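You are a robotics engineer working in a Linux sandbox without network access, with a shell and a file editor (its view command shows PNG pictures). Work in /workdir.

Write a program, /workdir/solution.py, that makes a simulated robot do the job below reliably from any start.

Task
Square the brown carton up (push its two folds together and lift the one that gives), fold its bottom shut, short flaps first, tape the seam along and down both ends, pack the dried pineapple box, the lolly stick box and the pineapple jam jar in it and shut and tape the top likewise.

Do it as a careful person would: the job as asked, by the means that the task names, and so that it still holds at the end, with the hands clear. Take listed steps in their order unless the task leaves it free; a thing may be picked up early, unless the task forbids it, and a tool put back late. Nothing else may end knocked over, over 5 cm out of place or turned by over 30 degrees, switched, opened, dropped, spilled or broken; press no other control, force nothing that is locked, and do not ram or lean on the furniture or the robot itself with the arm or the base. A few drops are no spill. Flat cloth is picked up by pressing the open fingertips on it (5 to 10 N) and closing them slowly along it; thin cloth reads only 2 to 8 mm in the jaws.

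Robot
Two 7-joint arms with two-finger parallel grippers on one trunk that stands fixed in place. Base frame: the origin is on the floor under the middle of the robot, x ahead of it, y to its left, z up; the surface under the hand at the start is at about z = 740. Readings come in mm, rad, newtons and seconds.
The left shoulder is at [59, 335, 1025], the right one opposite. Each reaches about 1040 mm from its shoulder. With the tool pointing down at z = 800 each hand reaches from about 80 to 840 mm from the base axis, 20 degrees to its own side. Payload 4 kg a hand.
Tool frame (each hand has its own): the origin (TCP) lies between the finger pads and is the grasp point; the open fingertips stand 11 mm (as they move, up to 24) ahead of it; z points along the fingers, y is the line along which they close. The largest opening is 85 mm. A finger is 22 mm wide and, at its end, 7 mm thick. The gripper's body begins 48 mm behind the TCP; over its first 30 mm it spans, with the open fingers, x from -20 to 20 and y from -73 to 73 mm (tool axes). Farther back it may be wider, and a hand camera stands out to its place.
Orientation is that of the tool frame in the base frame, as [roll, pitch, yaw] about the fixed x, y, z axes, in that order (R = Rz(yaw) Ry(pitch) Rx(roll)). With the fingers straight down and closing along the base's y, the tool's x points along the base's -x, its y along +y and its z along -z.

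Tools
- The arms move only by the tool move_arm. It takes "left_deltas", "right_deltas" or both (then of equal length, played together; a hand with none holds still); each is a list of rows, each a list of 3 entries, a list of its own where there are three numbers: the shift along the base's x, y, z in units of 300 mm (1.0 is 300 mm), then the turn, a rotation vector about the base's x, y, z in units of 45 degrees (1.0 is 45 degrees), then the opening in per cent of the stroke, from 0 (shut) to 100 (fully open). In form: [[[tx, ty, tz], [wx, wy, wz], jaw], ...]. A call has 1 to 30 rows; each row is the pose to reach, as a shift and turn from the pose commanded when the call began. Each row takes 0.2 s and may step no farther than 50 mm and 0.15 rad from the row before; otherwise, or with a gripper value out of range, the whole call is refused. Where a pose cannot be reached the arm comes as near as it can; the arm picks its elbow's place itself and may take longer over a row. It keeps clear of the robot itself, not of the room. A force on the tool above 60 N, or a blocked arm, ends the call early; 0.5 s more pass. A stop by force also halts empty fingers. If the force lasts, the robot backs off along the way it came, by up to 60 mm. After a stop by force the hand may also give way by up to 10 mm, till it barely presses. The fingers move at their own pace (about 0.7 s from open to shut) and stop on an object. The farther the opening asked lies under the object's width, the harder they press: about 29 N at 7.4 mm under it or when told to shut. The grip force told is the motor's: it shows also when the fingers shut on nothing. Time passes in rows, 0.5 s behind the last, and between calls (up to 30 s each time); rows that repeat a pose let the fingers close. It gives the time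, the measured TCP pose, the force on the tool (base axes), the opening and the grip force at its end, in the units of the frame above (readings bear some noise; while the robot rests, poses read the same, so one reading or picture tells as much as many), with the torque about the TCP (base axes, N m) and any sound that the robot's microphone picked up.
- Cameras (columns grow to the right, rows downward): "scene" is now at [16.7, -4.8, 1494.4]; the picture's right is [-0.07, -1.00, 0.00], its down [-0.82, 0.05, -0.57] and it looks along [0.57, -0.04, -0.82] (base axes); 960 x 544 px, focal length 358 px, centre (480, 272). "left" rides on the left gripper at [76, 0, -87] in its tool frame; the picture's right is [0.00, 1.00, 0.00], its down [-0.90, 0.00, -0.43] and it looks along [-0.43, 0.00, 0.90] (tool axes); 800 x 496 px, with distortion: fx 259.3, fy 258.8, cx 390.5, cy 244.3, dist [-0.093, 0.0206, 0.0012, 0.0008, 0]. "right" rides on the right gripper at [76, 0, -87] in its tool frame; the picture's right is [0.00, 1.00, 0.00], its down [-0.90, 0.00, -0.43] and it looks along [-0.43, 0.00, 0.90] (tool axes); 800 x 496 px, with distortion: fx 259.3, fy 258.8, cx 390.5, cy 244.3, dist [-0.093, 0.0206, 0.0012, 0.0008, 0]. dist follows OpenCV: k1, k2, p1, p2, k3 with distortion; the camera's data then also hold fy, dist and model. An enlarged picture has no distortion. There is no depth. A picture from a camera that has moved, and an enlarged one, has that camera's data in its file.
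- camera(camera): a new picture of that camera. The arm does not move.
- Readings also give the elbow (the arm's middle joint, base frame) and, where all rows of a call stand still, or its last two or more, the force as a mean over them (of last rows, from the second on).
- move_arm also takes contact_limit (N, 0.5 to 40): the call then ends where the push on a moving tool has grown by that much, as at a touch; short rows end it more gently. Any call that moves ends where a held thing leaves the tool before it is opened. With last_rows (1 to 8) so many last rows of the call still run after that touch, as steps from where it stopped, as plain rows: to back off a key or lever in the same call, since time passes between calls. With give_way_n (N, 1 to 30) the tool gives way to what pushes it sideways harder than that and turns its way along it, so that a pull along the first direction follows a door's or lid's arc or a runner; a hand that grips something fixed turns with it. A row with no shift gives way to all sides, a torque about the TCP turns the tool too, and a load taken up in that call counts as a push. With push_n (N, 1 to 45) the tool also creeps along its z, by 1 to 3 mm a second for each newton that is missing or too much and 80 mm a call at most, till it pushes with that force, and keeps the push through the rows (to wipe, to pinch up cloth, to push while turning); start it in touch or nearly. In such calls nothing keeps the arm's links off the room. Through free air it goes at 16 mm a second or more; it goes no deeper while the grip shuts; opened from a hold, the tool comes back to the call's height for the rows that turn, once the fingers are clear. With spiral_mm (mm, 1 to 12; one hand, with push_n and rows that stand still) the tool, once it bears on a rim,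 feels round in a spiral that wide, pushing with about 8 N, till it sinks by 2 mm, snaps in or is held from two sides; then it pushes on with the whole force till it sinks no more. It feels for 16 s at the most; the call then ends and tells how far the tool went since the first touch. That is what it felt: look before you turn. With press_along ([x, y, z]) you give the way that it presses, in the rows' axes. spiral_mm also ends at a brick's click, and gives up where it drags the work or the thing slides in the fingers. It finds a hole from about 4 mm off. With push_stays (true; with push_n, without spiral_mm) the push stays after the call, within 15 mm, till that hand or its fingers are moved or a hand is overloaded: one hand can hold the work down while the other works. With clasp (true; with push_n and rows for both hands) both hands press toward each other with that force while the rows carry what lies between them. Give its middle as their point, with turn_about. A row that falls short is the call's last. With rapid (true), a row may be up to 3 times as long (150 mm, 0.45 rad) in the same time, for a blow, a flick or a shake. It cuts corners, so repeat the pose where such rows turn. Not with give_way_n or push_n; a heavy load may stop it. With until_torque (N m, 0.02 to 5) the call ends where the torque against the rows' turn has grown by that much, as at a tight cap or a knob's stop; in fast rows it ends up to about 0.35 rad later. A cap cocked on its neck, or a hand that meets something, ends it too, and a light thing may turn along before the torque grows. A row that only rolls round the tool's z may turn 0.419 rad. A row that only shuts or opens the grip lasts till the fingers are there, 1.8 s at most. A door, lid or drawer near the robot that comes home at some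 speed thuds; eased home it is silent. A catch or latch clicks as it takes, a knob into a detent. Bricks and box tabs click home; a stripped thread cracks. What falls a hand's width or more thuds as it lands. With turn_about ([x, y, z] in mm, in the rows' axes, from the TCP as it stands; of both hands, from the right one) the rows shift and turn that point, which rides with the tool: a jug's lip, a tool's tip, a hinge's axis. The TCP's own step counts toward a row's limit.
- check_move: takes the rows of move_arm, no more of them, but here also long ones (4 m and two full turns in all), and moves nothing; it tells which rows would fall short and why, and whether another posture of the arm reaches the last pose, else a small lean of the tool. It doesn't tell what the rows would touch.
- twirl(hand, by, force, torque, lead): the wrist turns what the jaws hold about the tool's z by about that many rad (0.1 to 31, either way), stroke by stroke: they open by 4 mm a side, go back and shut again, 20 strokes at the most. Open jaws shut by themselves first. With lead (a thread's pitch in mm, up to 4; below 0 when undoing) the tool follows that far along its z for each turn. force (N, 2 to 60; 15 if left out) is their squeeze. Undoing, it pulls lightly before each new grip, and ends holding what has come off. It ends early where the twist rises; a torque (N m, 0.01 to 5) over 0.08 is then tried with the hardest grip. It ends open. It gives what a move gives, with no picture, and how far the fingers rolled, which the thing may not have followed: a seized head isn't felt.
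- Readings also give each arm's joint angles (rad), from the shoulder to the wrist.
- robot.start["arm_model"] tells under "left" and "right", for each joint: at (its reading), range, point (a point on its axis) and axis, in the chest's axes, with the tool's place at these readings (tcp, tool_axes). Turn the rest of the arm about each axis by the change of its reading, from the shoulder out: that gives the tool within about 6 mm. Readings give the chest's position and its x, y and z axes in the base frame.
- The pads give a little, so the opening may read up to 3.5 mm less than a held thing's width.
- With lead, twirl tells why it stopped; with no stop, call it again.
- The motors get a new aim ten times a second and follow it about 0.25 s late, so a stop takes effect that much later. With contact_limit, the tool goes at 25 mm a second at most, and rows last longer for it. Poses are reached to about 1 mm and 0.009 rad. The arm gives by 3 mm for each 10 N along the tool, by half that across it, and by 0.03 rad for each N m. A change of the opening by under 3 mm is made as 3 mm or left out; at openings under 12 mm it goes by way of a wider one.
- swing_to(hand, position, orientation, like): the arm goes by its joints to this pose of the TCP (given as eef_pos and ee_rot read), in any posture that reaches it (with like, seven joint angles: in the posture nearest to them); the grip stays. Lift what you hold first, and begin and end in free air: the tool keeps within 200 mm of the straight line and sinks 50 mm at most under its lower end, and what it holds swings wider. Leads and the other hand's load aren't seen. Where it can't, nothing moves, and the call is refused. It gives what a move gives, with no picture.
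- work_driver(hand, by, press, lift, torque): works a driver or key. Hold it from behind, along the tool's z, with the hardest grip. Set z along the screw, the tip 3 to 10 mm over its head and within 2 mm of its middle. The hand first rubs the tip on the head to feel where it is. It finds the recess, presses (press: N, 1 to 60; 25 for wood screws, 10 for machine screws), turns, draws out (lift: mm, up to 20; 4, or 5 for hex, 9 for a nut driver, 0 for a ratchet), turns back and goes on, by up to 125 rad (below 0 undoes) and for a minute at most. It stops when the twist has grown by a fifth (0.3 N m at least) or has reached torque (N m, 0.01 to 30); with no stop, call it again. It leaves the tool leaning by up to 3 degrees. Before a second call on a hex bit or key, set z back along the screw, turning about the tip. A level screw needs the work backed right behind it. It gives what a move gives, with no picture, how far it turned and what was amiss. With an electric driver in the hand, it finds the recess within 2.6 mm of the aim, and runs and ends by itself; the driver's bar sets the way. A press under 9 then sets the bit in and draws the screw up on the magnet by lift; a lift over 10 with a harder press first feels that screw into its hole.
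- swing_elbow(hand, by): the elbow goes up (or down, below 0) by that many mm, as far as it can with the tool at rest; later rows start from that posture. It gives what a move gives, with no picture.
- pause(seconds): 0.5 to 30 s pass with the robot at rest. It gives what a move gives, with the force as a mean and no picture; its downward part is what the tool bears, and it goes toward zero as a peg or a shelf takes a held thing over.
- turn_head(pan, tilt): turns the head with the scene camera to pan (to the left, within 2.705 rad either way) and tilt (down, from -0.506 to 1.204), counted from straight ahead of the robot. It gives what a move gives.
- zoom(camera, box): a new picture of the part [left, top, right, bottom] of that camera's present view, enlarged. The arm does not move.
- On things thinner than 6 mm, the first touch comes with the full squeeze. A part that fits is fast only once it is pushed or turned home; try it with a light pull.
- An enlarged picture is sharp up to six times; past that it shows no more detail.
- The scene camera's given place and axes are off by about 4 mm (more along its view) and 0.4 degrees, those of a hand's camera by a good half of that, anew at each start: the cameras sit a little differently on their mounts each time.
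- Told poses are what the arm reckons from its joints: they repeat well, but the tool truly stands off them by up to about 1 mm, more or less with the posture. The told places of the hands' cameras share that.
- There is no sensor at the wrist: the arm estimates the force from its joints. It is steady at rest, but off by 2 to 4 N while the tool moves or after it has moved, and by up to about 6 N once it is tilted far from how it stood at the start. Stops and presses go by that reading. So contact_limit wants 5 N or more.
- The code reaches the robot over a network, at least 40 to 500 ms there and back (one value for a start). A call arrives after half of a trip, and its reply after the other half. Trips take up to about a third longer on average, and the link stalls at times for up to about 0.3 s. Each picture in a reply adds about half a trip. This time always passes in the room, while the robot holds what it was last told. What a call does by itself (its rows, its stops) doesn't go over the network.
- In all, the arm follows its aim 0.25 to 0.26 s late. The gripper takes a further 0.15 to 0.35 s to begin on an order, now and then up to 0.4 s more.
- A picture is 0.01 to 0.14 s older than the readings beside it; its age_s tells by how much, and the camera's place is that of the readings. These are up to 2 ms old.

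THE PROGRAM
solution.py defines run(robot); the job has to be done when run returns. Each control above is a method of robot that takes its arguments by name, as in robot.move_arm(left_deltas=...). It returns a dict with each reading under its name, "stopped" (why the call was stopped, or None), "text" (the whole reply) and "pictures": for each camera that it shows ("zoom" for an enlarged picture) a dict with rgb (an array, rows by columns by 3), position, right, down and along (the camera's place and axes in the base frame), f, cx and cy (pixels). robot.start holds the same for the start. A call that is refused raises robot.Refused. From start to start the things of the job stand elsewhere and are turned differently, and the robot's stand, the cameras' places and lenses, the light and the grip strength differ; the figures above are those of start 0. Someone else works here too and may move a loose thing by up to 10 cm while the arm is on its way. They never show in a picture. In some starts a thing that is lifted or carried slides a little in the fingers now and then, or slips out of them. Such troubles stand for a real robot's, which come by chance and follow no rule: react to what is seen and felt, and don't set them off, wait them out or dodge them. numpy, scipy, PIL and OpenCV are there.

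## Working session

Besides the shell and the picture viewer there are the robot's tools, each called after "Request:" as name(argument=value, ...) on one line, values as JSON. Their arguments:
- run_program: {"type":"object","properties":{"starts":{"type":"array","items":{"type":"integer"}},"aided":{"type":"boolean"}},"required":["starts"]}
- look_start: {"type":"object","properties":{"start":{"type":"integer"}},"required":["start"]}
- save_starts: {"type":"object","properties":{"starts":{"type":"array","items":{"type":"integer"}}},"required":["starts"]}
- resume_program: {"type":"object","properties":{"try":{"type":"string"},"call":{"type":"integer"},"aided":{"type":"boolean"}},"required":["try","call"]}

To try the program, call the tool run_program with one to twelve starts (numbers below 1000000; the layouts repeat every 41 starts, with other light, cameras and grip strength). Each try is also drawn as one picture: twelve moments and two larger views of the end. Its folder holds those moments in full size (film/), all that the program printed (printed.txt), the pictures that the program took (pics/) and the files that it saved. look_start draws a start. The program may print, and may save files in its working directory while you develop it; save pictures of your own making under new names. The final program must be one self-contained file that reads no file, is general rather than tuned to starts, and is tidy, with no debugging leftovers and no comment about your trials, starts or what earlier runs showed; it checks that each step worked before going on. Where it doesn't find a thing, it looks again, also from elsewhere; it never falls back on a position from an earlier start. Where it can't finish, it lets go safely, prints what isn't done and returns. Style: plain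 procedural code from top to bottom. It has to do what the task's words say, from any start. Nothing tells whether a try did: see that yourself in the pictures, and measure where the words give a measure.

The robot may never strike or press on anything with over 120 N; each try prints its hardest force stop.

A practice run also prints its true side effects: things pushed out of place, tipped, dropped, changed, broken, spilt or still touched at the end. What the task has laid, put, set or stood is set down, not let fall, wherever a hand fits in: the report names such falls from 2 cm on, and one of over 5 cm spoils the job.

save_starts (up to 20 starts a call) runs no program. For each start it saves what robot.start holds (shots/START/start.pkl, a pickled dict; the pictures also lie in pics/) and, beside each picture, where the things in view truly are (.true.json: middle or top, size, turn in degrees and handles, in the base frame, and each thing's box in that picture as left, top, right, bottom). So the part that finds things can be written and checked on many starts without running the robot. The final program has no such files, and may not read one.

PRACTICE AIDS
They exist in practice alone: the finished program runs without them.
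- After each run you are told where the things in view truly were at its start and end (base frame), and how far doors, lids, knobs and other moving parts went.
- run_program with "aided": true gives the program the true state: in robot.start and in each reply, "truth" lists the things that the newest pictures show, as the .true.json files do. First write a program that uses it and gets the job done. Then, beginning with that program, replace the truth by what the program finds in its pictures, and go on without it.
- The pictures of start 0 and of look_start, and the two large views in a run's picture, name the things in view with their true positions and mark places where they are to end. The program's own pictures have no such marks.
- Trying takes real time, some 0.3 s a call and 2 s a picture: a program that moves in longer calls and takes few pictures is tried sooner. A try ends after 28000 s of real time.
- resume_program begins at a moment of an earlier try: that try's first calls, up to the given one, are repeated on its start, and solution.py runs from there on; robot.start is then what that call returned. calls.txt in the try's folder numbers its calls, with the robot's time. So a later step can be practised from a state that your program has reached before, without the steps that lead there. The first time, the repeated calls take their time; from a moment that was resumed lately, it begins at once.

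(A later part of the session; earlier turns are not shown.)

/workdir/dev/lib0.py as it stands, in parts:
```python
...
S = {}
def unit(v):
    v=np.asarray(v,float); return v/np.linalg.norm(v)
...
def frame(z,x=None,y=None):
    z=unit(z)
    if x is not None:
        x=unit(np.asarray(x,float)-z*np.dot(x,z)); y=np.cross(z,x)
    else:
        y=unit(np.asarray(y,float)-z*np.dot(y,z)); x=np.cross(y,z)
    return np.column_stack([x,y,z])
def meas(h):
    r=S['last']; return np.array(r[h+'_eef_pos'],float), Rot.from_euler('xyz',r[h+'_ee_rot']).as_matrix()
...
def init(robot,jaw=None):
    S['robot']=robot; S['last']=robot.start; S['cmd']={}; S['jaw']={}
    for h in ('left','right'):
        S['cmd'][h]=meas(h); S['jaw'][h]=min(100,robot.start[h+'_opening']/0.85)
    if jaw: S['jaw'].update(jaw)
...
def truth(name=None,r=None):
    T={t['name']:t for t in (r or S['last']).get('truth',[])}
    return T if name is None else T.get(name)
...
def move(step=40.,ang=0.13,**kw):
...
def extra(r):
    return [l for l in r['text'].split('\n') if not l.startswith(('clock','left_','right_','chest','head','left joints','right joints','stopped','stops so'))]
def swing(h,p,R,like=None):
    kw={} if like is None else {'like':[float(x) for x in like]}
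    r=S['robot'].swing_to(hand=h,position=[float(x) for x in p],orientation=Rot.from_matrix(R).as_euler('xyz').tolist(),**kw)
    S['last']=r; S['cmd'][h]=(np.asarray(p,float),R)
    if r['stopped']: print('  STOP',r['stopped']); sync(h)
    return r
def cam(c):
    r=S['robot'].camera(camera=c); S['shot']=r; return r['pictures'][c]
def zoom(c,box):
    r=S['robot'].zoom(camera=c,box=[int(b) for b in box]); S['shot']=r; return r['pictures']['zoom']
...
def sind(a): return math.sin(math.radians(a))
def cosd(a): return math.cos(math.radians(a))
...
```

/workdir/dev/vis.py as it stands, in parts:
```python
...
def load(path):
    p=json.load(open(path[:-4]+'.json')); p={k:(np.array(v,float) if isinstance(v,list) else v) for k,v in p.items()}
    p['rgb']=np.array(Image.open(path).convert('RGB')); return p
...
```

View /tmp/m.png

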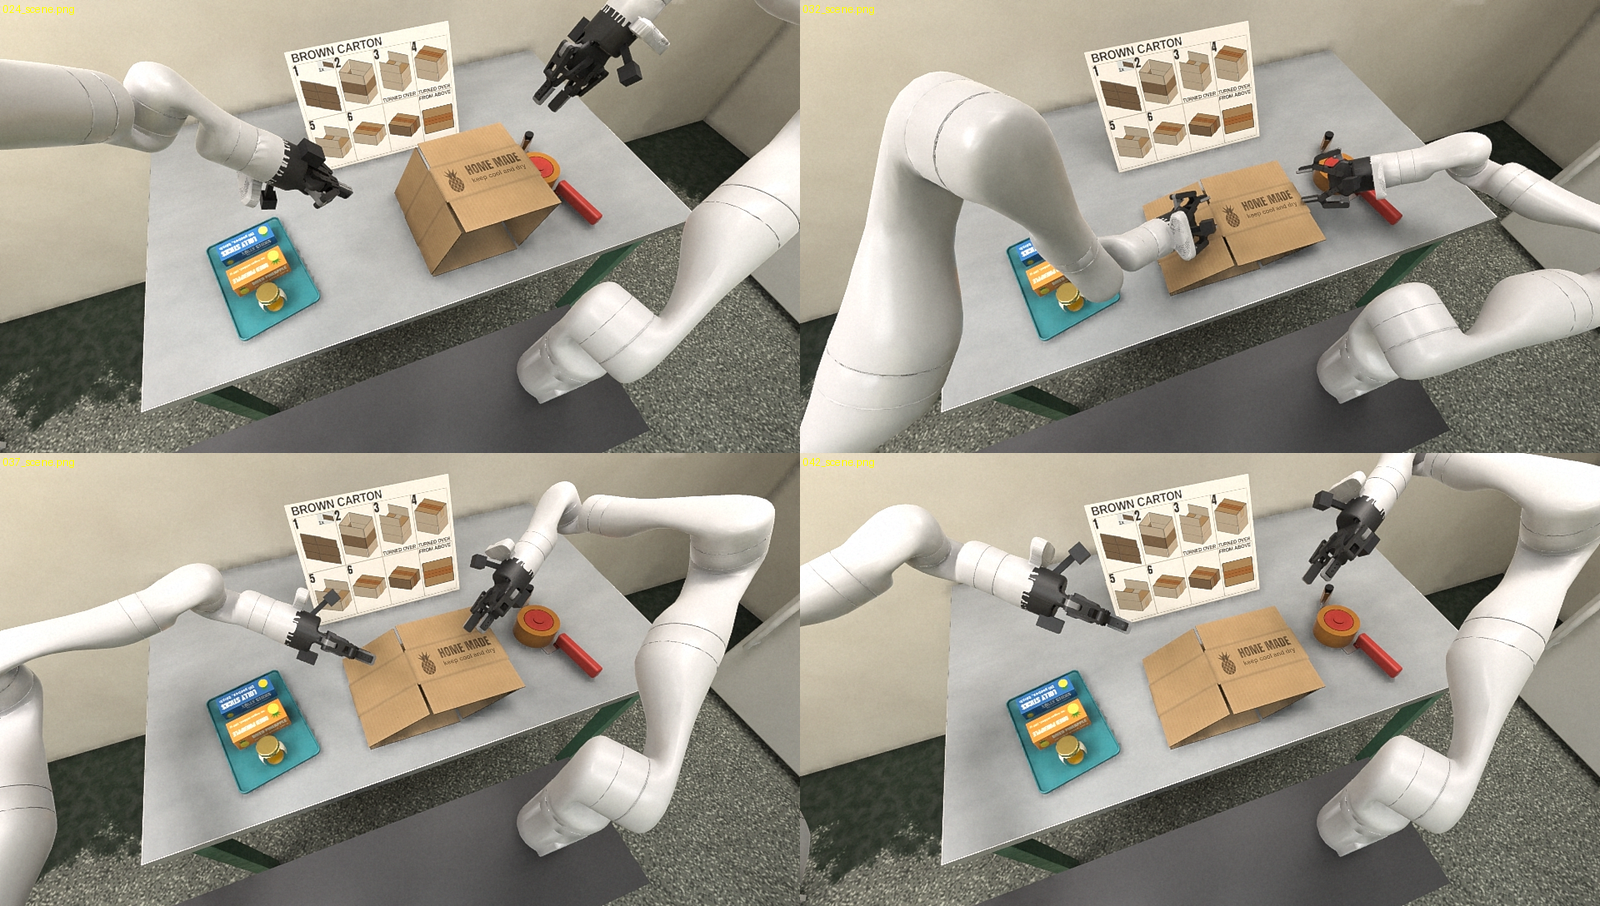

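```bash
cd /workdir; ls; ls dev runs; cat dev/lib0.py
```

```text
__pycache__
dev
pics
runs
shots
solution.py
start0
dev:
e1.py
e2.py
e3.py
kin.py
lib0.py
mk.sh
mont.py
square_v1.py
vis.py

runs:
004_start0
005_start0
006_start38
007_start38
008_start38
009_start38
010_start38
011_start38
012_start38
013_start38
014_start38
import numpy as np, json, math
from scipy.spatial.transform import Rotation as Rot
np.set_printoptions(precision=1, suppress=True, linewidth=200)
S = {}
def unit(v):
    v=np.asarray(v,float); return v/np.linalg.norm(v)
def rot(axis,deg): return Rot.from_rotvec(unit(axis)*math.radians(deg)).as_matrix()
def frame(z,x=None,y=None):
    z=unit(z)
    if x is not None:
        x=unit(np.asarray(x,float)-z*np.dot(x,z)); y=np.cross(z,x)
    else:
        y=unit(np.asarray(y,float)-z*np.dot(y,z)); x=np.cross(y,z)
    return np.column_stack([x,y,z])
def meas(h):
    r=S['last']; return np.array(r[h+'_eef_pos'],float), Rot.from_euler('xyz',r[h+'_ee_rot']).as_matrix()
def force(h): return np.array(S['last'][h+'_wrist_force'],float)
def init(robot,jaw=None):
    S['robot']=robot; S['last']=robot.start; S['cmd']={}; S['jaw']={}
    for h in ('left','right'):
        S['cmd'][h]=meas(h); S['jaw'][h]=min(100,robot.start[h+'_opening']/0.85)
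    if jaw: S['jaw'].update(jaw)
def sync(h): S['cmd'][h]=meas(h)
def truth(name=None,r=None):
    T={t['name']:t for t in (r or S['last']).get('truth',[])}
    return T if name is None else T.get(name)
def dense(p0,R0,j0,way,n=None):
    out=[]
    for k,(p,R,j) in enumerate(way):
        rv=Rot.from_matrix(R@R0.T).as_rotvec()
        m=n[k]
        for i in range(1,m+1):
            t=i/m; out.append((p0+(p-p0)*t,Rot.from_rotvec(rv*t).as_matrix()@R0,j))
        p0,R0=p,R
    return out
def move(step=40.,ang=0.13,**kw):
    ways={}
    for h in ('left','right'):
        w=kw.pop(h,None)
        if w is None: continue
        if isinstance(w,tuple): w=[w]
        p0,R0=S['cmd'][h]; j0=S['jaw'][h]; ww=[]
        for e in w:
            e=list(e)+[None]*(3-len(e))
            p0=p0 if e[0] is None else np.asarray(e[0],float); R0=R0 if e[1] is None else e[1]; j0=j0 if e[2] is None else e[2]
            ww.append((p0,R0,j0))
        ways[h]=ww
    L=max(len(w) for w in ways.values())
    for w in ways.values(): w+= [w[-1]]*(L-len(w))
    n=[1]*L
    for h,w in ways.items():
        p0,R0=S['cmd'][h]
        for k,(p,R,j) in enumerate(w):
            n[k]=max(n[k],math.ceil(np.linalg.norm(p-p0)/step-1e-6),math.ceil(Rot.from_matrix(R@R0.T).magnitude()/ang-1e-6)); p0,R0=p,R
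    D={h:dense(*S['cmd'][h],S['jaw'][h],w,n) for h,w in ways.items()}
    N=sum(n); a=0
    while a<N:
        args={}
        for h,d in D.items():
            p0,R0=S['cmd'][h]
            args[h+'_deltas']=[[((p-p0)/300).tolist(),(Rot.from_matrix(R@R0.T).as_rotvec()/(math.pi/4)).tolist(),float(j)] for p,R,j in d[a:a+30]]
        r=S['robot'].move_arm(**args,**kw); S['last']=r
        if r['stopped']:
            print('  STOP',r['stopped'][:200])
            for h in D: sync(h)
            if 'held thing' in r['stopped'] and not S.get('carry'):
                k=int(r['stopped'].split('row ')[1].split()[0].strip(':'))
                a+=k-1
                if all(np.linalg.norm(d[a][0]-S['cmd'][h][0])<49 and Rot.from_matrix(d[a][1]@S['cmd'][h][1].T).magnitude()<0.149 for h,d in D.items()): continue
            for h,d in D.items(): S['jaw'][h]=d[min(a,N-1)][2]
            break
        for h,d in D.items():
            p,R,j=d[a:a+30][-1]; S['cmd'][h]=(p,R); S['jaw'][h]=j
            pm,Rm=meas(h)
            if any(k in kw for k in ('push_n','give_way_n')): sync(h)
            elif np.linalg.norm(pm-p)>8+0.7*np.linalg.norm(force(h)) or Rot.from_matrix(R@Rm.T).magnitude()>0.08:
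                print('  OFF',h,pm-p,round(Rot.from_matrix(R@Rm.T).magnitude(),3),force(h),extra(r))
        a+=30
    return r
def extra(r):
    return [l for l in r['text'].split('\n') if not l.startswith(('clock','left_','right_','chest','head','left joints','right joints','stopped','stops so'))]
def swing(h,p,R,like=None):
    kw={} if like is None else {'like':[float(x) for x in like]}
    r=S['robot'].swing_to(hand=h,position=[float(x) for x in p],orientation=Rot.from_matrix(R).as_euler('xyz').tolist(),**kw)
    S['last']=r; S['cmd'][h]=(np.asarray(p,float),R)
    if r['stopped']: print('  STOP',r['stopped']); sync(h)
    return r
def cam(c):
    r=S['robot'].camera(camera=c); S['shot']=r; return r['pictures'][c]
def zoom(c,box):
    r=S['robot'].zoom(camera=c,box=[int(b) for b in box]); S['shot']=r; return r['pictures']['zoom']
def rep(tag=''):
    r=S['last']
    print(tag,'t',r['clock'],*[f"| {h[0]} {np.array(r[h+'_eef_pos'])} F{np.array(r[h+'_wrist_force'])} o{r[h+'_opening']}" for h in ('left','right')],extra(r) or '')
DOWN=frame([0,0,-1],x=[-1,0,0])
CAMP=np.array([76,0,-87.]); CAMZ=np.array([-0.43,0,0.903])
def look_pose(target,dirn,dist,xhint):
    "tool pose whose camera looks along dirn at target"
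    C=frame(dirn,x=xhint); R=C@frame(CAMZ,x=[1,0,0]).T
    return np.asarray(target,float)-unit(dirn)*dist-R@CAMP,R
def cs(tag=''):
    T=truth(); o=[]
    c=T.get('brown carton')
    if c: o.append(f"c{c['centre']} yaw{c['yaw']} tilt{c['tilt']} z{c['foot_top_z']}")
    for n,t in sorted(T.items()):
        if 'now' in t and abs(t['now'])>1.5 and n.split()[2:] not in (['back','wall'],['right','wall']):
            w=n.split()[2:]; o.append(''.join(x[0] for x in w)+f":{t['now']:.0f}")
    r=S['last']
    print(tag,f"t{r['clock']}",' '.join(o),*[f"|{h[0]} {np.array(r[h+'_eef_pos'])} F{np.array(r[h+'_wrist_force'])}" for h in ('left','right')],extra(r) or '')
Z=np.array([0,0,1.])
def phi(): return truth('brown carton left wall')['now']
def sind(a): return math.sin(math.radians(a))
def cosd(a): return math.cos(math.radians(a))
def tip(w): return 24.3-57*(1-math.sqrt(1-((w/2-5.8)/57)**2))
up=lambda P,h:(P[0]+Z*h,)+tuple(P[1:])
```

```bash
cd /workdir; cat dev/e3.py; cat dev/kin.py; cat dev/vis.py; cat dev/mont.py; cat dev/mk.sh
```

```text
def edge_pose(edge,out,t):
    z=-Z*cosd(t)-out*sind(t); R=frame(z,x=out)
    return edge+R[:,0]*11-z*24,R
def run(robot):
    init(robot)
    c=truth('brown carton'); a=math.radians(c['yaw']); ex=np.array([math.cos(a),math.sin(a),0]); ey=np.cross(Z,ex)
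    o=np.array(c['centre'][:2]+[740.])
    C0=o+270*ex
    def B(f): return C0-ex*160*max(cosd(f),0)
    def sq(f): return np.interp(f,[12,20,30,40,50,60,90],[16,12,6,3,2,1,1])
    def PL(f,s=None):
        t=np.interp(f,[68,90],[0,40]); h=1.2+22*sind(t)
        x=min(h*cosd(f)/sind(f)-3.5/sind(f) if f>60 else 99, -3.5*sind(f)+22*cosd(t)-(2.3+3.5*cosd(f))*cosd(t)/max(sind(t),1e-3) if t>10 else -3.5*sind(f))
        return edge_pose(B(f)-220*ex+ex*(x+(sq(f) if s is None else s))+Z*h,-ex,t)
    def PR(f,s=None):
        s=sq(f) if s is None else s
        w=np.interp(f,[45,80],[85,45]); t=np.interp(f,[12,40,68,80,110,135],[9,14,28,33,33,16])
        u=ex*cosd(f)+Z*sind(f); n=ex*sind(f)-Z*cosd(f)
        Cc=B(f)+Z*3.5+160*u
        z=-Z*cosd(t)-ex*sind(t); m=ex*cosd(t)-Z*sind(t)
        if f<=110:
            d=np.interp(f,[12,40,80,100,110],[1.5,8,15,17,21.5])
            e=Cc-Z*d if f<20 else Cc+3.5*n-d*u if f>=70 else Cc+ex*(3.5*sind(f)-(d-3.5*cosd(f))*math.tan(math.radians(t)))-Z*d
            p=e-ex*s-m*w/2
        else: p=Cc+Z*3.0-ex*30+m*w/2
        return p-z*tip(w),frame(z,x=-ey),w/0.85
    swing('left',*up(PL(2,-8),150)); swing('right',*up(PR(2,-8),150)[:2])
    move(left=(None,None,0))
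    move(left=up(PL(2,-8),15),right=up(PR(2,-8),15))
    move(left=PL(2,-8),right=PR(2,-8),step=6)
    move(left=PL(2),right=PR(2),step=4); cs('push')
    for fs,st in [([4,8,12],3),([16,20,25,30,35,40],6),([50,60,68],10),([72,76,80,85,90],10),([95,100,105,110],8)]:
        move(left=[PL(f) for f in fs],right=[PR(f) for f in fs],step=st); cs(fs[-1])
    cam('scene')
    p,R=S['cmd']['left']; move(left=[(p-ex*20,R),(p-ex*60-R[:,2]*100,R),(p-ex*60-R[:,2]*100+Z*120,R)],step=20); cs('leftoff')
    move(right=[PR(f) for f in np.linspace(110,131,6)],step=10); cs('top')
    move(right=[PR(f) for f in np.linspace(131,105,6)],step=10)
    p,R=S['cmd']['right']; move(right=[(p+Z*20+ex*15,R),(p+Z*50+ex*40,R)],step=10); cs('rest')
    move(right=(S['cmd']['right'][0]+Z*100+ex*40,None)); cam('scene')
    T=truth('brown carton'); o=np.array(T['centre'][:2]+[740.]); a=math.radians(T['yaw']); ex=np.array([math.cos(a),math.sin(a),0]); ey=np.cross(Z,ex)
    c0=o+Z*83.5; c1=o+Z*128.5+ex*-90
    def clasp(sg,c,ang,gap,off=np.zeros(3)):
        g=38; e=unit(ey-Z); z=-sg*ex*cosd(g)+e*sind(g); R=frame(z,x=-sg*ex)
        p=sg*ex*(113.5+gap)-z*tip(60)-R[:,0]*11+off
        Q=rot(ex,-ang); return c+Q@p,Q@R,60/.85
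    for h,sg in (('left',-1),('right',1)):
        P=clasp(sg,c0,0,40); swing(h,P[0]+Z*150,P[1]); print(h,S['last'][h+'_joint angles'])
    both=lambda *a:dict(left=clasp(-1,*a),right=clasp(1,*a))
    move(**both(c0,0,40)); move(**both(c0,0,5),step=15); move(**both(c0,0,-7),step=4); cs('clasp'); cam('scene')
    move(**both(c0+Z*75,0,-7),step=15); cs('lift')
    n=8; ct=[(c0+(c1-c0)*k/n)*[1,1,0]+Z*(740+160) for k in range(n+1)]
    move(left=[clasp(-1,ct[k],90*k/n,-7) for k in range(n+1)],right=[clasp(1,ct[k],90*k/n,-7) for k in range(n+1)],step=15,ang=0.06); cs('turned'); cam('scene')
    print(S['last']['left_joint angles'],S['last']['right_joint angles'])
    move(**both(c1,90,-7),step=6); cs('down')
    move(**both(c1,90,30),step=8); cs('free')
    move(**both(c1+Z*150,90,60)); cam('scene'); print(truth())
import numpy as np, pickle
from scipy.spatial.transform import Rotation as Rot
from scipy.optimize import least_squares
AM=pickle.load(open('/workdir/shots/0/start.pkl','rb'))['arm_model']; CH=np.array([0,0,1024.7])
def fk(h,q,pts=False):
    m=AM[h]; R=np.eye(3); t=np.zeros(3); P=[]
    for p,a,q0,qi in zip(m['point'],m['axis'],m['at'],q):
        p=np.array(p); a=np.array(a); P.append(R@p+t+CH); Ri=Rot.from_rotvec(a/np.linalg.norm(a)*(qi-q0)).as_matrix()
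        t=t+R@(p-Ri@p); R=R@Ri
    out=R@np.array(m['tcp'])+t+CH, R@np.array(m['tool_axes']).T
    return out+(np.array(P),) if pts else out
def ik(h,p,R,q0,w=2.0):
    lo,hi=np.array(AM[h]['range']).T
    def f(q):
        pp,RR=fk(h,q); return np.r_[pp-p,200*Rot.from_matrix(RR@R.T).as_rotvec(),w*(q-q0)]
    s=least_squares(f,np.clip(q0,lo+.06,hi-.06),bounds=(lo+.05,hi-.05),max_nfev=60)
    return s.x,np.linalg.norm(s.fun[:6])
def sols(h,p,R,n=30,seed=0):
    lo,hi=np.array(AM[h]['range']).T; rng=np.random.default_rng(seed); out=[]
    for _ in range(n):
        q,e=ik(h,p,R,rng.uniform(lo*.8,hi*.8),.2)
        if e<1.5: out.append(q)
    return out
import numpy as np, json, cv2
from PIL import Image
def load(path):
    p=json.load(open(path[:-4]+'.json')); p={k:(np.array(v,float) if isinstance(v,list) else v) for k,v in p.items()}
    p['rgb']=np.array(Image.open(path).convert('RGB')); return p
def project(p,P):
    P=np.asarray(P,float)-p['position']
    z=P@p['along']; z=np.where(z>1,z,np.nan); x=P@p['right']/z; y=P@p['down']/z
    if 'dist' in p:
        k1,k2,p1,p2,k3=p['dist']; r=x*x+y*y; g=1+r*(k1+r*(k2+r*k3))
        x,y=x*g+2*p1*x*y+p2*(r+2*x*x), y*g+p1*(r+2*y*y)+2*p2*x*y
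    return np.stack([p['cx']+p['f']*x,p['cy']+p.get('fy',p['f'])*y],-1)
def ray(p,uv):
    uv=np.asarray(uv,float); xd=(uv[...,0]-p['cx'])/p['f']; yd=(uv[...,1]-p['cy'])/p.get('fy',p['f']); x,y=xd,yd
    if 'dist' in p:
        k1,k2,p1,p2,k3=p['dist']
        for _ in range(30):
            r=x*x+y*y; g=1+r*(k1+r*(k2+r*k3))
            x,y=(xd-2*p1*x*y-p2*(r+2*x*x))/g,(yd-p1*(r+2*y*y)-2*p2*x*y)/g
    return x[...,None]*p['right']+y[...,None]*p['down']+p['along']
def hit(p,uv,z):
    d=ray(p,uv); return p['position']+d*((z-p['position'][2])/d[...,2])[...,None]
def ortho(p,o,ex,ey,xr,yr,s):
    xs=np.arange(xr[0],xr[1],s); ys=np.arange(yr[0],yr[1],s)
    P=np.asarray(o,float)+xs[None,:,None]*np.asarray(ex,float)+ys[:,None,None]*np.asarray(ey,float)
    uv=np.nan_to_num(project(p,P),nan=-9).astype(np.float32)
    return cv2.remap(p['rgb'],uv[...,0],uv[...,1],cv2.INTER_CUBIC)
def grid(im,xr,yr,s,d=20):
    im=im.copy()
    for x in range(int(np.ceil(xr[0]/d)*d),int(xr[1]),d):
        c=int(round((x-xr[0])/s)); im[::3,c]=(0,255,255); cv2.putText(im,str(x),(c+2,10),0,0.35,(255,255,0))
    for y in range(int(np.ceil(yr[0]/d)*d),int(yr[1]),d):
        c=int(round((y-yr[0])/s)); im[c,::3]=(0,255,255); cv2.putText(im,str(y),(2,c-2),0,0.35,(255,255,0))
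    return im
import sys
from PIL import Image, ImageDraw
def mont(files,out,cols=2,w=800):
    ims=[Image.open(f).convert('RGB') for f in files]
    ims=[i.resize((w,int(i.height*w/i.width)),Image.LANCZOS) for i in ims]
    h=max(i.height for i in ims); rows=(len(ims)+cols-1)//cols
    M=Image.new('RGB',(w*cols,h*rows))
    for k,(i,f) in enumerate(zip(ims,files)):
        M.paste(i,((k%cols)*w,(k//cols)*h)); ImageDraw.Draw(M).text(((k%cols)*w+3,(k//cols)*h+3),f.split('/')[-1],fill=(255,255,0))
    M.save(out)
if __name__=='__main__':
    mont(sys.argv[3:],'/tmp/m.png',int(sys.argv[1]),int(sys.argv[2]))
#!/bin/bash
cd /workdir; cat "$@" > solution.py; python3 -m py_compile solution.py
```

View /workdir/start0/pics/000_scene.png

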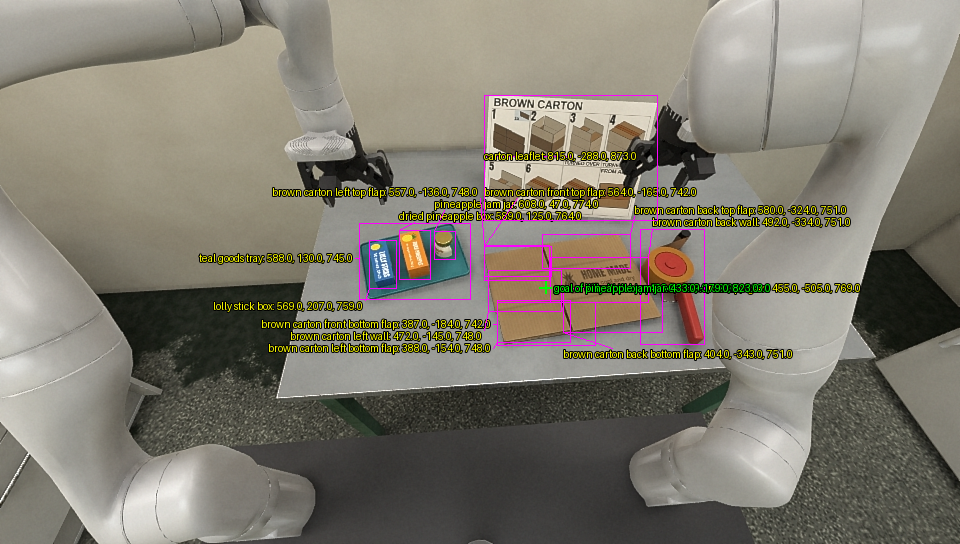

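```bash
cd /workdir; ls runs/014_start38 runs/014_start38/pics runs/014_start38/film; cut -c1-220 runs/014_start38/printed.txt | head -40; cut -c1-100 runs/014_start38/calls.txt
```

```text
runs/014_start38:
calls.txt
film
film.png
pics
printed.txt
solution.py

runs/014_start38/film:
00_0s.png
01_13s.png
02_25s.png
03_31s.png
04_42s.png
05_48s.png
06_54s.png
07_59s.png
08_69s.png
09_70s.png
10_75s.png
11_75s.png

runs/014_start38/pics:
000_left.json
000_left.png
000_right.json
000_right.png
000_scene.json
000_scene.png
016_scene.json
016_scene.png
024_scene.json
024_scene.png
032_scene.json
032_scene.png
037_scene.json
037_scene.png
042_scene.json
042_scene.png
push t22.0 c[452.0, -170.0, 742.0] yaw-90.0 tilt0 z[740.0, 744.0] lw:2 |l [452.7 -49.3 765.3] F[-2.1 23.7  8. ] |r [ 451.  -397.9  765.1] F[  1.2 -23.7   0.9] 
12 t24.6 c[453.0, -172.0, 742.0] yaw-91.0 tilt0 z[740.0, 743.0] lw:13 |l [454.4 -50.9 765.2] F[-0.8 26.   7.7] |r [ 451.6 -395.8  793.7] F[ -1.  -20.2   0.7] 
40 t28.1 c[451.0, -205.0, 742.0] yaw-90.0 tilt0 z[740.0, 743.0] lw:37 |l [451.9 -82.4 764.4] F[-0.6  8.7  0.7] |r [ 450.9 -402.4  859.4] F[ 1.5 -4.3  0.4] 
68 t30.8 c[452.0, -264.0, 742.0] yaw-90.0 tilt0 z[740.0, 743.0] lw:67 |l [ 453.  -139.9  763.7] F[ 1.8 11.1  1.5] |r [ 451.8 -422.6  912.5] F[ 2.4 -6.2  5.8] 
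90 t33.0 c[451.0, -328.0, 749.0] yaw-90.0 tilt4 z[740.0, 759.0] lw:93 |l [ 451.  -193.8  767.2] F[-0.8  3.  -2.6] |r [ 450.8 -435.8  918.3] F[ 1.8 -0.5  0.1] 
110 t35.3 c[451.0, -323.0, 748.0] yaw-90.0 tilt3 z[740.0, 757.0] lw:111 |l [ 450.5 -187.8  765.8] F[-1.4  0.9 -1.4] |r [ 451.1 -387.8  906.7] F[ 1.8 -2.4  2.8] 
leftoff t38.9 c[451.0, -321.0, 742.0] yaw-90.0 tilt0 z[740.0, 743.0] lw:106 |l [450.8 -63.1 963.5] F[-0.4  1.2 -3.1] |r [ 451.2 -387.9  905.7] F[ 1.9 -1.7  1.1] 
top t41.7 c[451.0, -327.0, 742.0] yaw-90.0 tilt0 z[740.0, 743.0] lw:130 |l [450.9 -63.1 963. ] F[-0.5  2.  -3.3] |r [ 451.1 -333.7  881.4] F[ 0.6 -0.3  4.2] 
rest t46.6 c[451.0, -321.0, 742.0] yaw-90.0 tilt0 z[740.0, 743.0] lw:70 |l [450.9 -63.3 963. ] F[-1.4  1.6 -3.5] |r [ 450.8 -439.7  961.3] F[ 2.1  0.7 -0.2] 
left [0.77, 0.51, 0.042, 2.176, -2.653, 0.707, -2.491]
right [-1.682, 1.461, -1.67, 1.681, 0.424, 1.155, 2.149]
clasp t60.2 c[451.0, -175.0, 743.0] yaw-91.0 tilt1 z[740.0, 747.0] lw:16 |l [ 448.9 -193.   825.8] F[-1.   3.5 -3.1] |r [ 448.9 -449.   826.1] F[2.5 1.1 0.3] 
lift t62.0 c[451.0, -175.0, 742.0] yaw-91.0 tilt0 z[740.0, 743.0] lw:27 |l [ 448.8 -192.6  900.8] F[ 0.3  1.4 -3.1] |r [ 448.8 -449.6  901.2] F[ 1.7 -0.1 -1.4] 
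turned t69.8 c[451.0, -175.0, 742.0] yaw-91.0 tilt0 z[740.0, 743.0] lw:27 |l [ 453.2 -102.8  902.8] F[-0.3  0.2 -1. ] |r [ 453.5 -359.1  902.1] F[ 1.8 -1.8  0.9] 
[-0.218, 1.501, -1.464, 1.401, -2.733, -0.925, -2.709] [-0.927, 1.307, -1.086, 1.251, 0.108, 1.688, 1.126]
down t71.8 c[451.0, -175.0, 742.0] yaw-91.0 tilt0 z[740.0, 743.0] lw:27 |l [ 452.7 -102.7  870.7] F[-1.1  1.7 -1.9] |r [ 453.4 -359.   870.7] F[1.5 1.2 0.8] 
free t73.5 c[451.0, -175.0, 742.0] yaw-91.0 tilt0 z[740.0, 743.0] lw:27 |l [452.8 -65.9 870.8] F[-0.7 -0.2 -1.7] |r [ 453.  -396.5  870.8] F[0.2 0.4 0.2] 
{'brown carton': {'name': 'brown carton', 'centre': [451.0, -175.0, 742.0], 'size': [220.0, 96.0, 4.0], 'yaw': -91.0, 'tilt': 0, 'foot_top_z': [740.0, 743.0]}, 'dried pineapple box': {'name': 'dried pineapple box', 'cent
1 13.4 s swing_to
2 15.5 s swing_to
3 17.3 s move_arm
4 18.9 s move_arm
5 20.1 s move_arm
6 22.0 s move_arm
7 24.6 s move_arm
8 28.1 s move_arm
9 30.8 s move_arm
10 33.0 s move_arm
11 35.3 s move_arm
12 35.4 s camera
13 38.9 s move_arm
14 41.7 s move_arm
15 44.5 s move_arm
16 46.6 s move_arm
17 47.8 s move_arm
18 47.9 s camera
19 53.6 s swing_to
20 56.3 s swing_to
21 57.7 s move_arm
22 58.9 s move_arm
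23 60.2 s move_arm
24 60.3 s camera
25 62.0 s move_arm
26 68.6 s move_arm
27 69.8 s move_arm
28 70.0 s camera
29 71.8 s move_arm
30 73.5 s move_arm
31 75.0 s move_arm
32 75.2 s camera
```

```bash
cd /workdir; ls runs/004_start0/pics runs/005_start0/pics pics | grep png | head -60; python3 -c "
import json;print(json.dumps(json.load(open('shots/0/pics/000_scene.true.json')))[:3000])"
```

```text
000_left.png
000_right.png
000_scene.png
002_zoom.png
003_zoom.png
004_zoom.png
005_zoom.png
006_right.png
000_left.png
000_right.png
000_scene.png
002_right.png
003_zoom.png
008_right.png
009_zoom.png
014_right.png
015_zoom.png
020_right.png
021_zoom.png
026_right.png
027_zoom.png
{"time_s": 0.0, "things": [{"name": "brown carton", "centre": [475.0, -175.0, 742.0], "size": [220.0, 96.0, 4.0], "yaw": -84.0, "tilt": 0, "foot_top_z": [740.0, 743.0]}, {"name": "dried pineapple box", "centre": [589.0, 125.0, 764.0], "size": [120.0, 52.0, 40.0], "yaw": -166.0, "tilt": 0, "foot_top_z": [744.0, 784.0], "box": [399, 230, 430, 279]}, {"name": "brown carton inside", "top": [433.0, -179.0, 823.0], "size": [208.0, 148.0], "yaw": -84.0}, {"name": "lolly stick box", "centre": [569.0, 207.0, 759.0], "size": [125.0, 45.0, 30.0], "yaw": -166.0, "tilt": 0, "foot_top_z": [744.0, 774.0], "box": [369, 240, 396, 288]}, {"name": "pineapple jam jar", "centre": [608.0, 47.0, 774.0], "size": [52.0, 52.0, 60.0], "yaw": -166.0, "tilt": 0, "foot_top_z": [744.0, 804.0], "box": [434, 231, 455, 259]}, {"name": "brown carton back wall", "centre": [492.0, -334.0, 751.0], "moves": "turns", "axis": [-0.99, -0.11, 0.0], "pivot": [504.0, -443.0, 749.0], "now": 178.0, "shut_open": [90.0, 0.0], "box": [550, 257, 648, 302]}, {"name": "teal goods tray", "centre": [588.0, 130.0, 745.0], "size": [180.0, 260.0, 11.0], "yaw":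 -166.0, "tilt": 0, "foot_top_z": [740.0, 751.0], "box": [359, 223, 470, 299]}, {"name": "brown carton back bottom flap", "centre": [404.0, -343.0, 751.0], "handles": [[375.0, -382.0, 751.0]], "moves": "turns", "axis": [0.11, -0.99, 0.0], "pivot": [444.0, -339.0, 751.0], "now": 0.0, "shut_open": [90.0, 0.0], "box": [563, 288, 662, 332]}, {"name": "brown carton back top flap", "centre": [580.0, -324.0, 751.0], "handles": [[613.0, -321.0, 751.0]], "moves": "turns", "axis": [-0.11, 0.99, 0.0], "pivot": [540.0, -328.0, 751.0], "now": 0.0, "shut_open": [90.0, 0.0], "box": [542, 234, 630, 268]}, {"name": "red tape gun", "centre": [455.0, -505.0, 769.0], "size": [307.0, 125.0, 58.0], "yaw": -9.0, "tilt": 0, "foot_top_z": [740.0, 798.0], "handles": [[360.0, -507.0, 769.0]], "box": [640, 229, 704, 344]}, {"name": "brown carton front bottom flap", "centre": [387.0, -184.0, 742.0], "handles": [[351.0, -152.0, 742.0]], "moves": "turns", "axis": [-0.11, 0.99, 0.0], "pivot": [427.0, -180.0, 742.0], "now": 0.0, "shut_open": [90.0, 0.0], "box": [497, 302, 595, 345]}, {"name": "brown carton left wall", "centre": [472.0, -145.0, 748.0], "moves": "turns", "axis": [-0.99, -0.11, 0.0], "pivot": [481.0, -224.0, 749.0], "now": 2.0, "shut_open": [90.0, 0.0], "box": [488, 270, 561, 311]}, {"name": "brown carton front top flap", "centre": [564.0, -165.0, 742.0], "handles": [[596.0, -162.0, 742.0]], "moves": "turns", "axis": [0.11, -0.99, 0.0], "pivot": [523.0, -169.0, 742.0], "now": 0.0, "shut_open": [90.0, 0.0], "box": [484, 246, 551, 276]}, {"name": "brown carton left bottom flap", "centre": [388.0, -154.0, 748.0], "handles": [[358.0, -182.0, 749.0]], "moves": "turns", "axis": [0.11, -0.99, 0.03], "pivot": [428.0, -149.0, 748.0], "now": 0.0, "shut_open": [90.0, 0.0], "box": [497, 300, 570, 342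]}, {"name": "brown carton left top flap", "centre": [557.0, -136.0, 748.0], "ha
```

View /workdir/runs/014_start38/pics/024_scene.png

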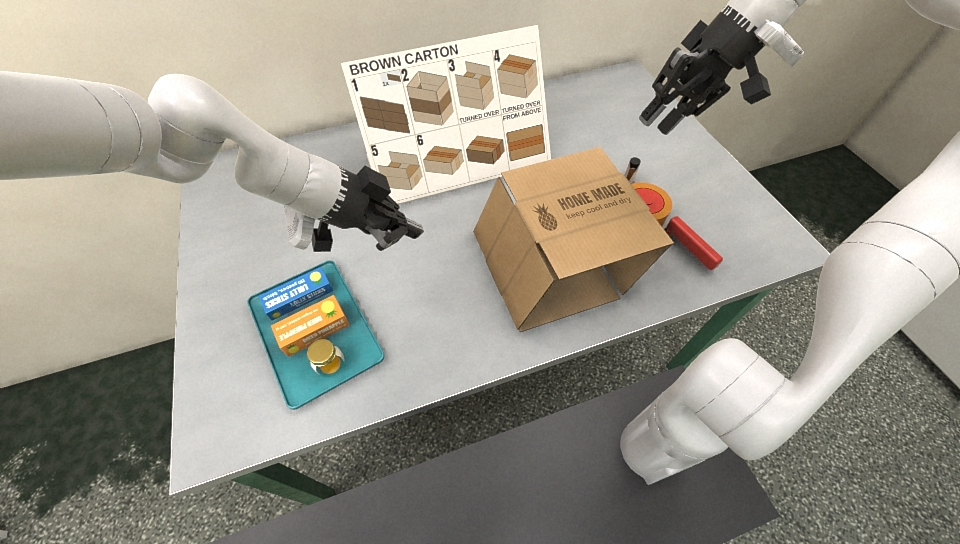

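```bash
cd /workdir; cat > dev/e4.py <<'EOF'
def gs(tag):
    cam('scene') if 0 else None
    g=truth('red tape gun'); r=S['last']
    print(tag,f"t{r['clock']}",g and {k:g[k] for k in g if k not in ('name','box','size')},'R',np.array(r['right_eef_pos']),'F',np.array(r['right_wrist_force']),'T',r['right_wrist_torque'],'o',r['right_opening'],r['right_grip_force'],extra(r) or '')
def zat(P,half=90):
    p=S['robot'].start['pictures']['scene']; d=np.asarray(P,float)-p['position']
    u=p['cx']+p['f']*(d@np.array(p['right']))/(d@np.array(p['along'])); v=p['cy']+p['f']*(d@np.array(p['down']))/(d@np.array(p['along']))
    return zoom('scene',[u-half,v-half*.567,u+half,v+half*.567])
GU=-40.
def gun_pose(roller,s,th):
    u=-(s*cosd(th)+Z*sind(th)); w=np.cross(Z,s); v=np.cross(w,u)
    return np.asarray(roller,float)+u*(GU-142)+v*(-16+50),frame(-w,x=-u)
def run(robot):
    init(robot)
    g=truth('red tape gun'); print(g); a=math.radians(g['yaw']); u=np.array([math.cos(a),math.sin(a),0]); v=np.cross(Z,u)
    p=np.array(g['centre'])+GU*u-16*v; R=frame(-Z,x=-u)
    swing('right',p+Z*120,R); move(right=(p,R,60),step=20); gs('at')
    move(right=(None,None,0)); gs('grip')
    move(right=(p+Z*40,R),step=8); gs('lift'); zat(p+u*60)
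    move(right=(p+Z*250,R),step=25); S['last']=robot.pause(seconds=1); gs('high')
    s=unit([-.87,-.5,0]); P0=np.array([520,-200,752+12.])
    swing('left',[400,-100,860],frame([0.1,-.5,-.87],x=[-1,0,0])); move(left=([400,-100,780],None,0)); 
    move(left=([400,-100,750],None,0),step=5,contact_limit=12); print(meas('left')[0])
    move(right=gun_pose(P0+Z*100,s,90),ang=0.1); gs('use'); print(S['last']['right_joint angles']); cam('scene'); zat(P0+Z*130)
    move(right=gun_pose(P0+Z*15,s,90),step=20); gs('near')
    move(right=gun_pose(P0-Z*20,s,90),step=3,contact_limit=8); gs('touch'); zat(P0,50)
    d=S['cmd']['right'][0]-gun_pose(P0,s,90)[0]; print(d); P0=P0+Z*(d[2]-2)
    for k in (0,10,30,60,90,120):
        move(right=gun_pose(P0+s*k,s,90),step=6); gs(f'roll{k}')
    zat(P0+s*60,50)
    P1=P0+s*120
    for th in (110,125,135,142,150):
        move(right=gun_pose(P1,s,th),ang=0.06); gs(f'th{th}')
    zat(P1,50)
    move(right=gun_pose(P1+Z*20,s,150),step=5); gs('off'); zat(P1,50)
    move(right=gun_pose(P1+Z*100,s,110),step=15); gs('up'); zat(P1,90); print(S['last']['text']); print(truth().keys())
EOF
dev/mk.sh dev/lib0.py dev/e4.py
```

```text
(no output)
```

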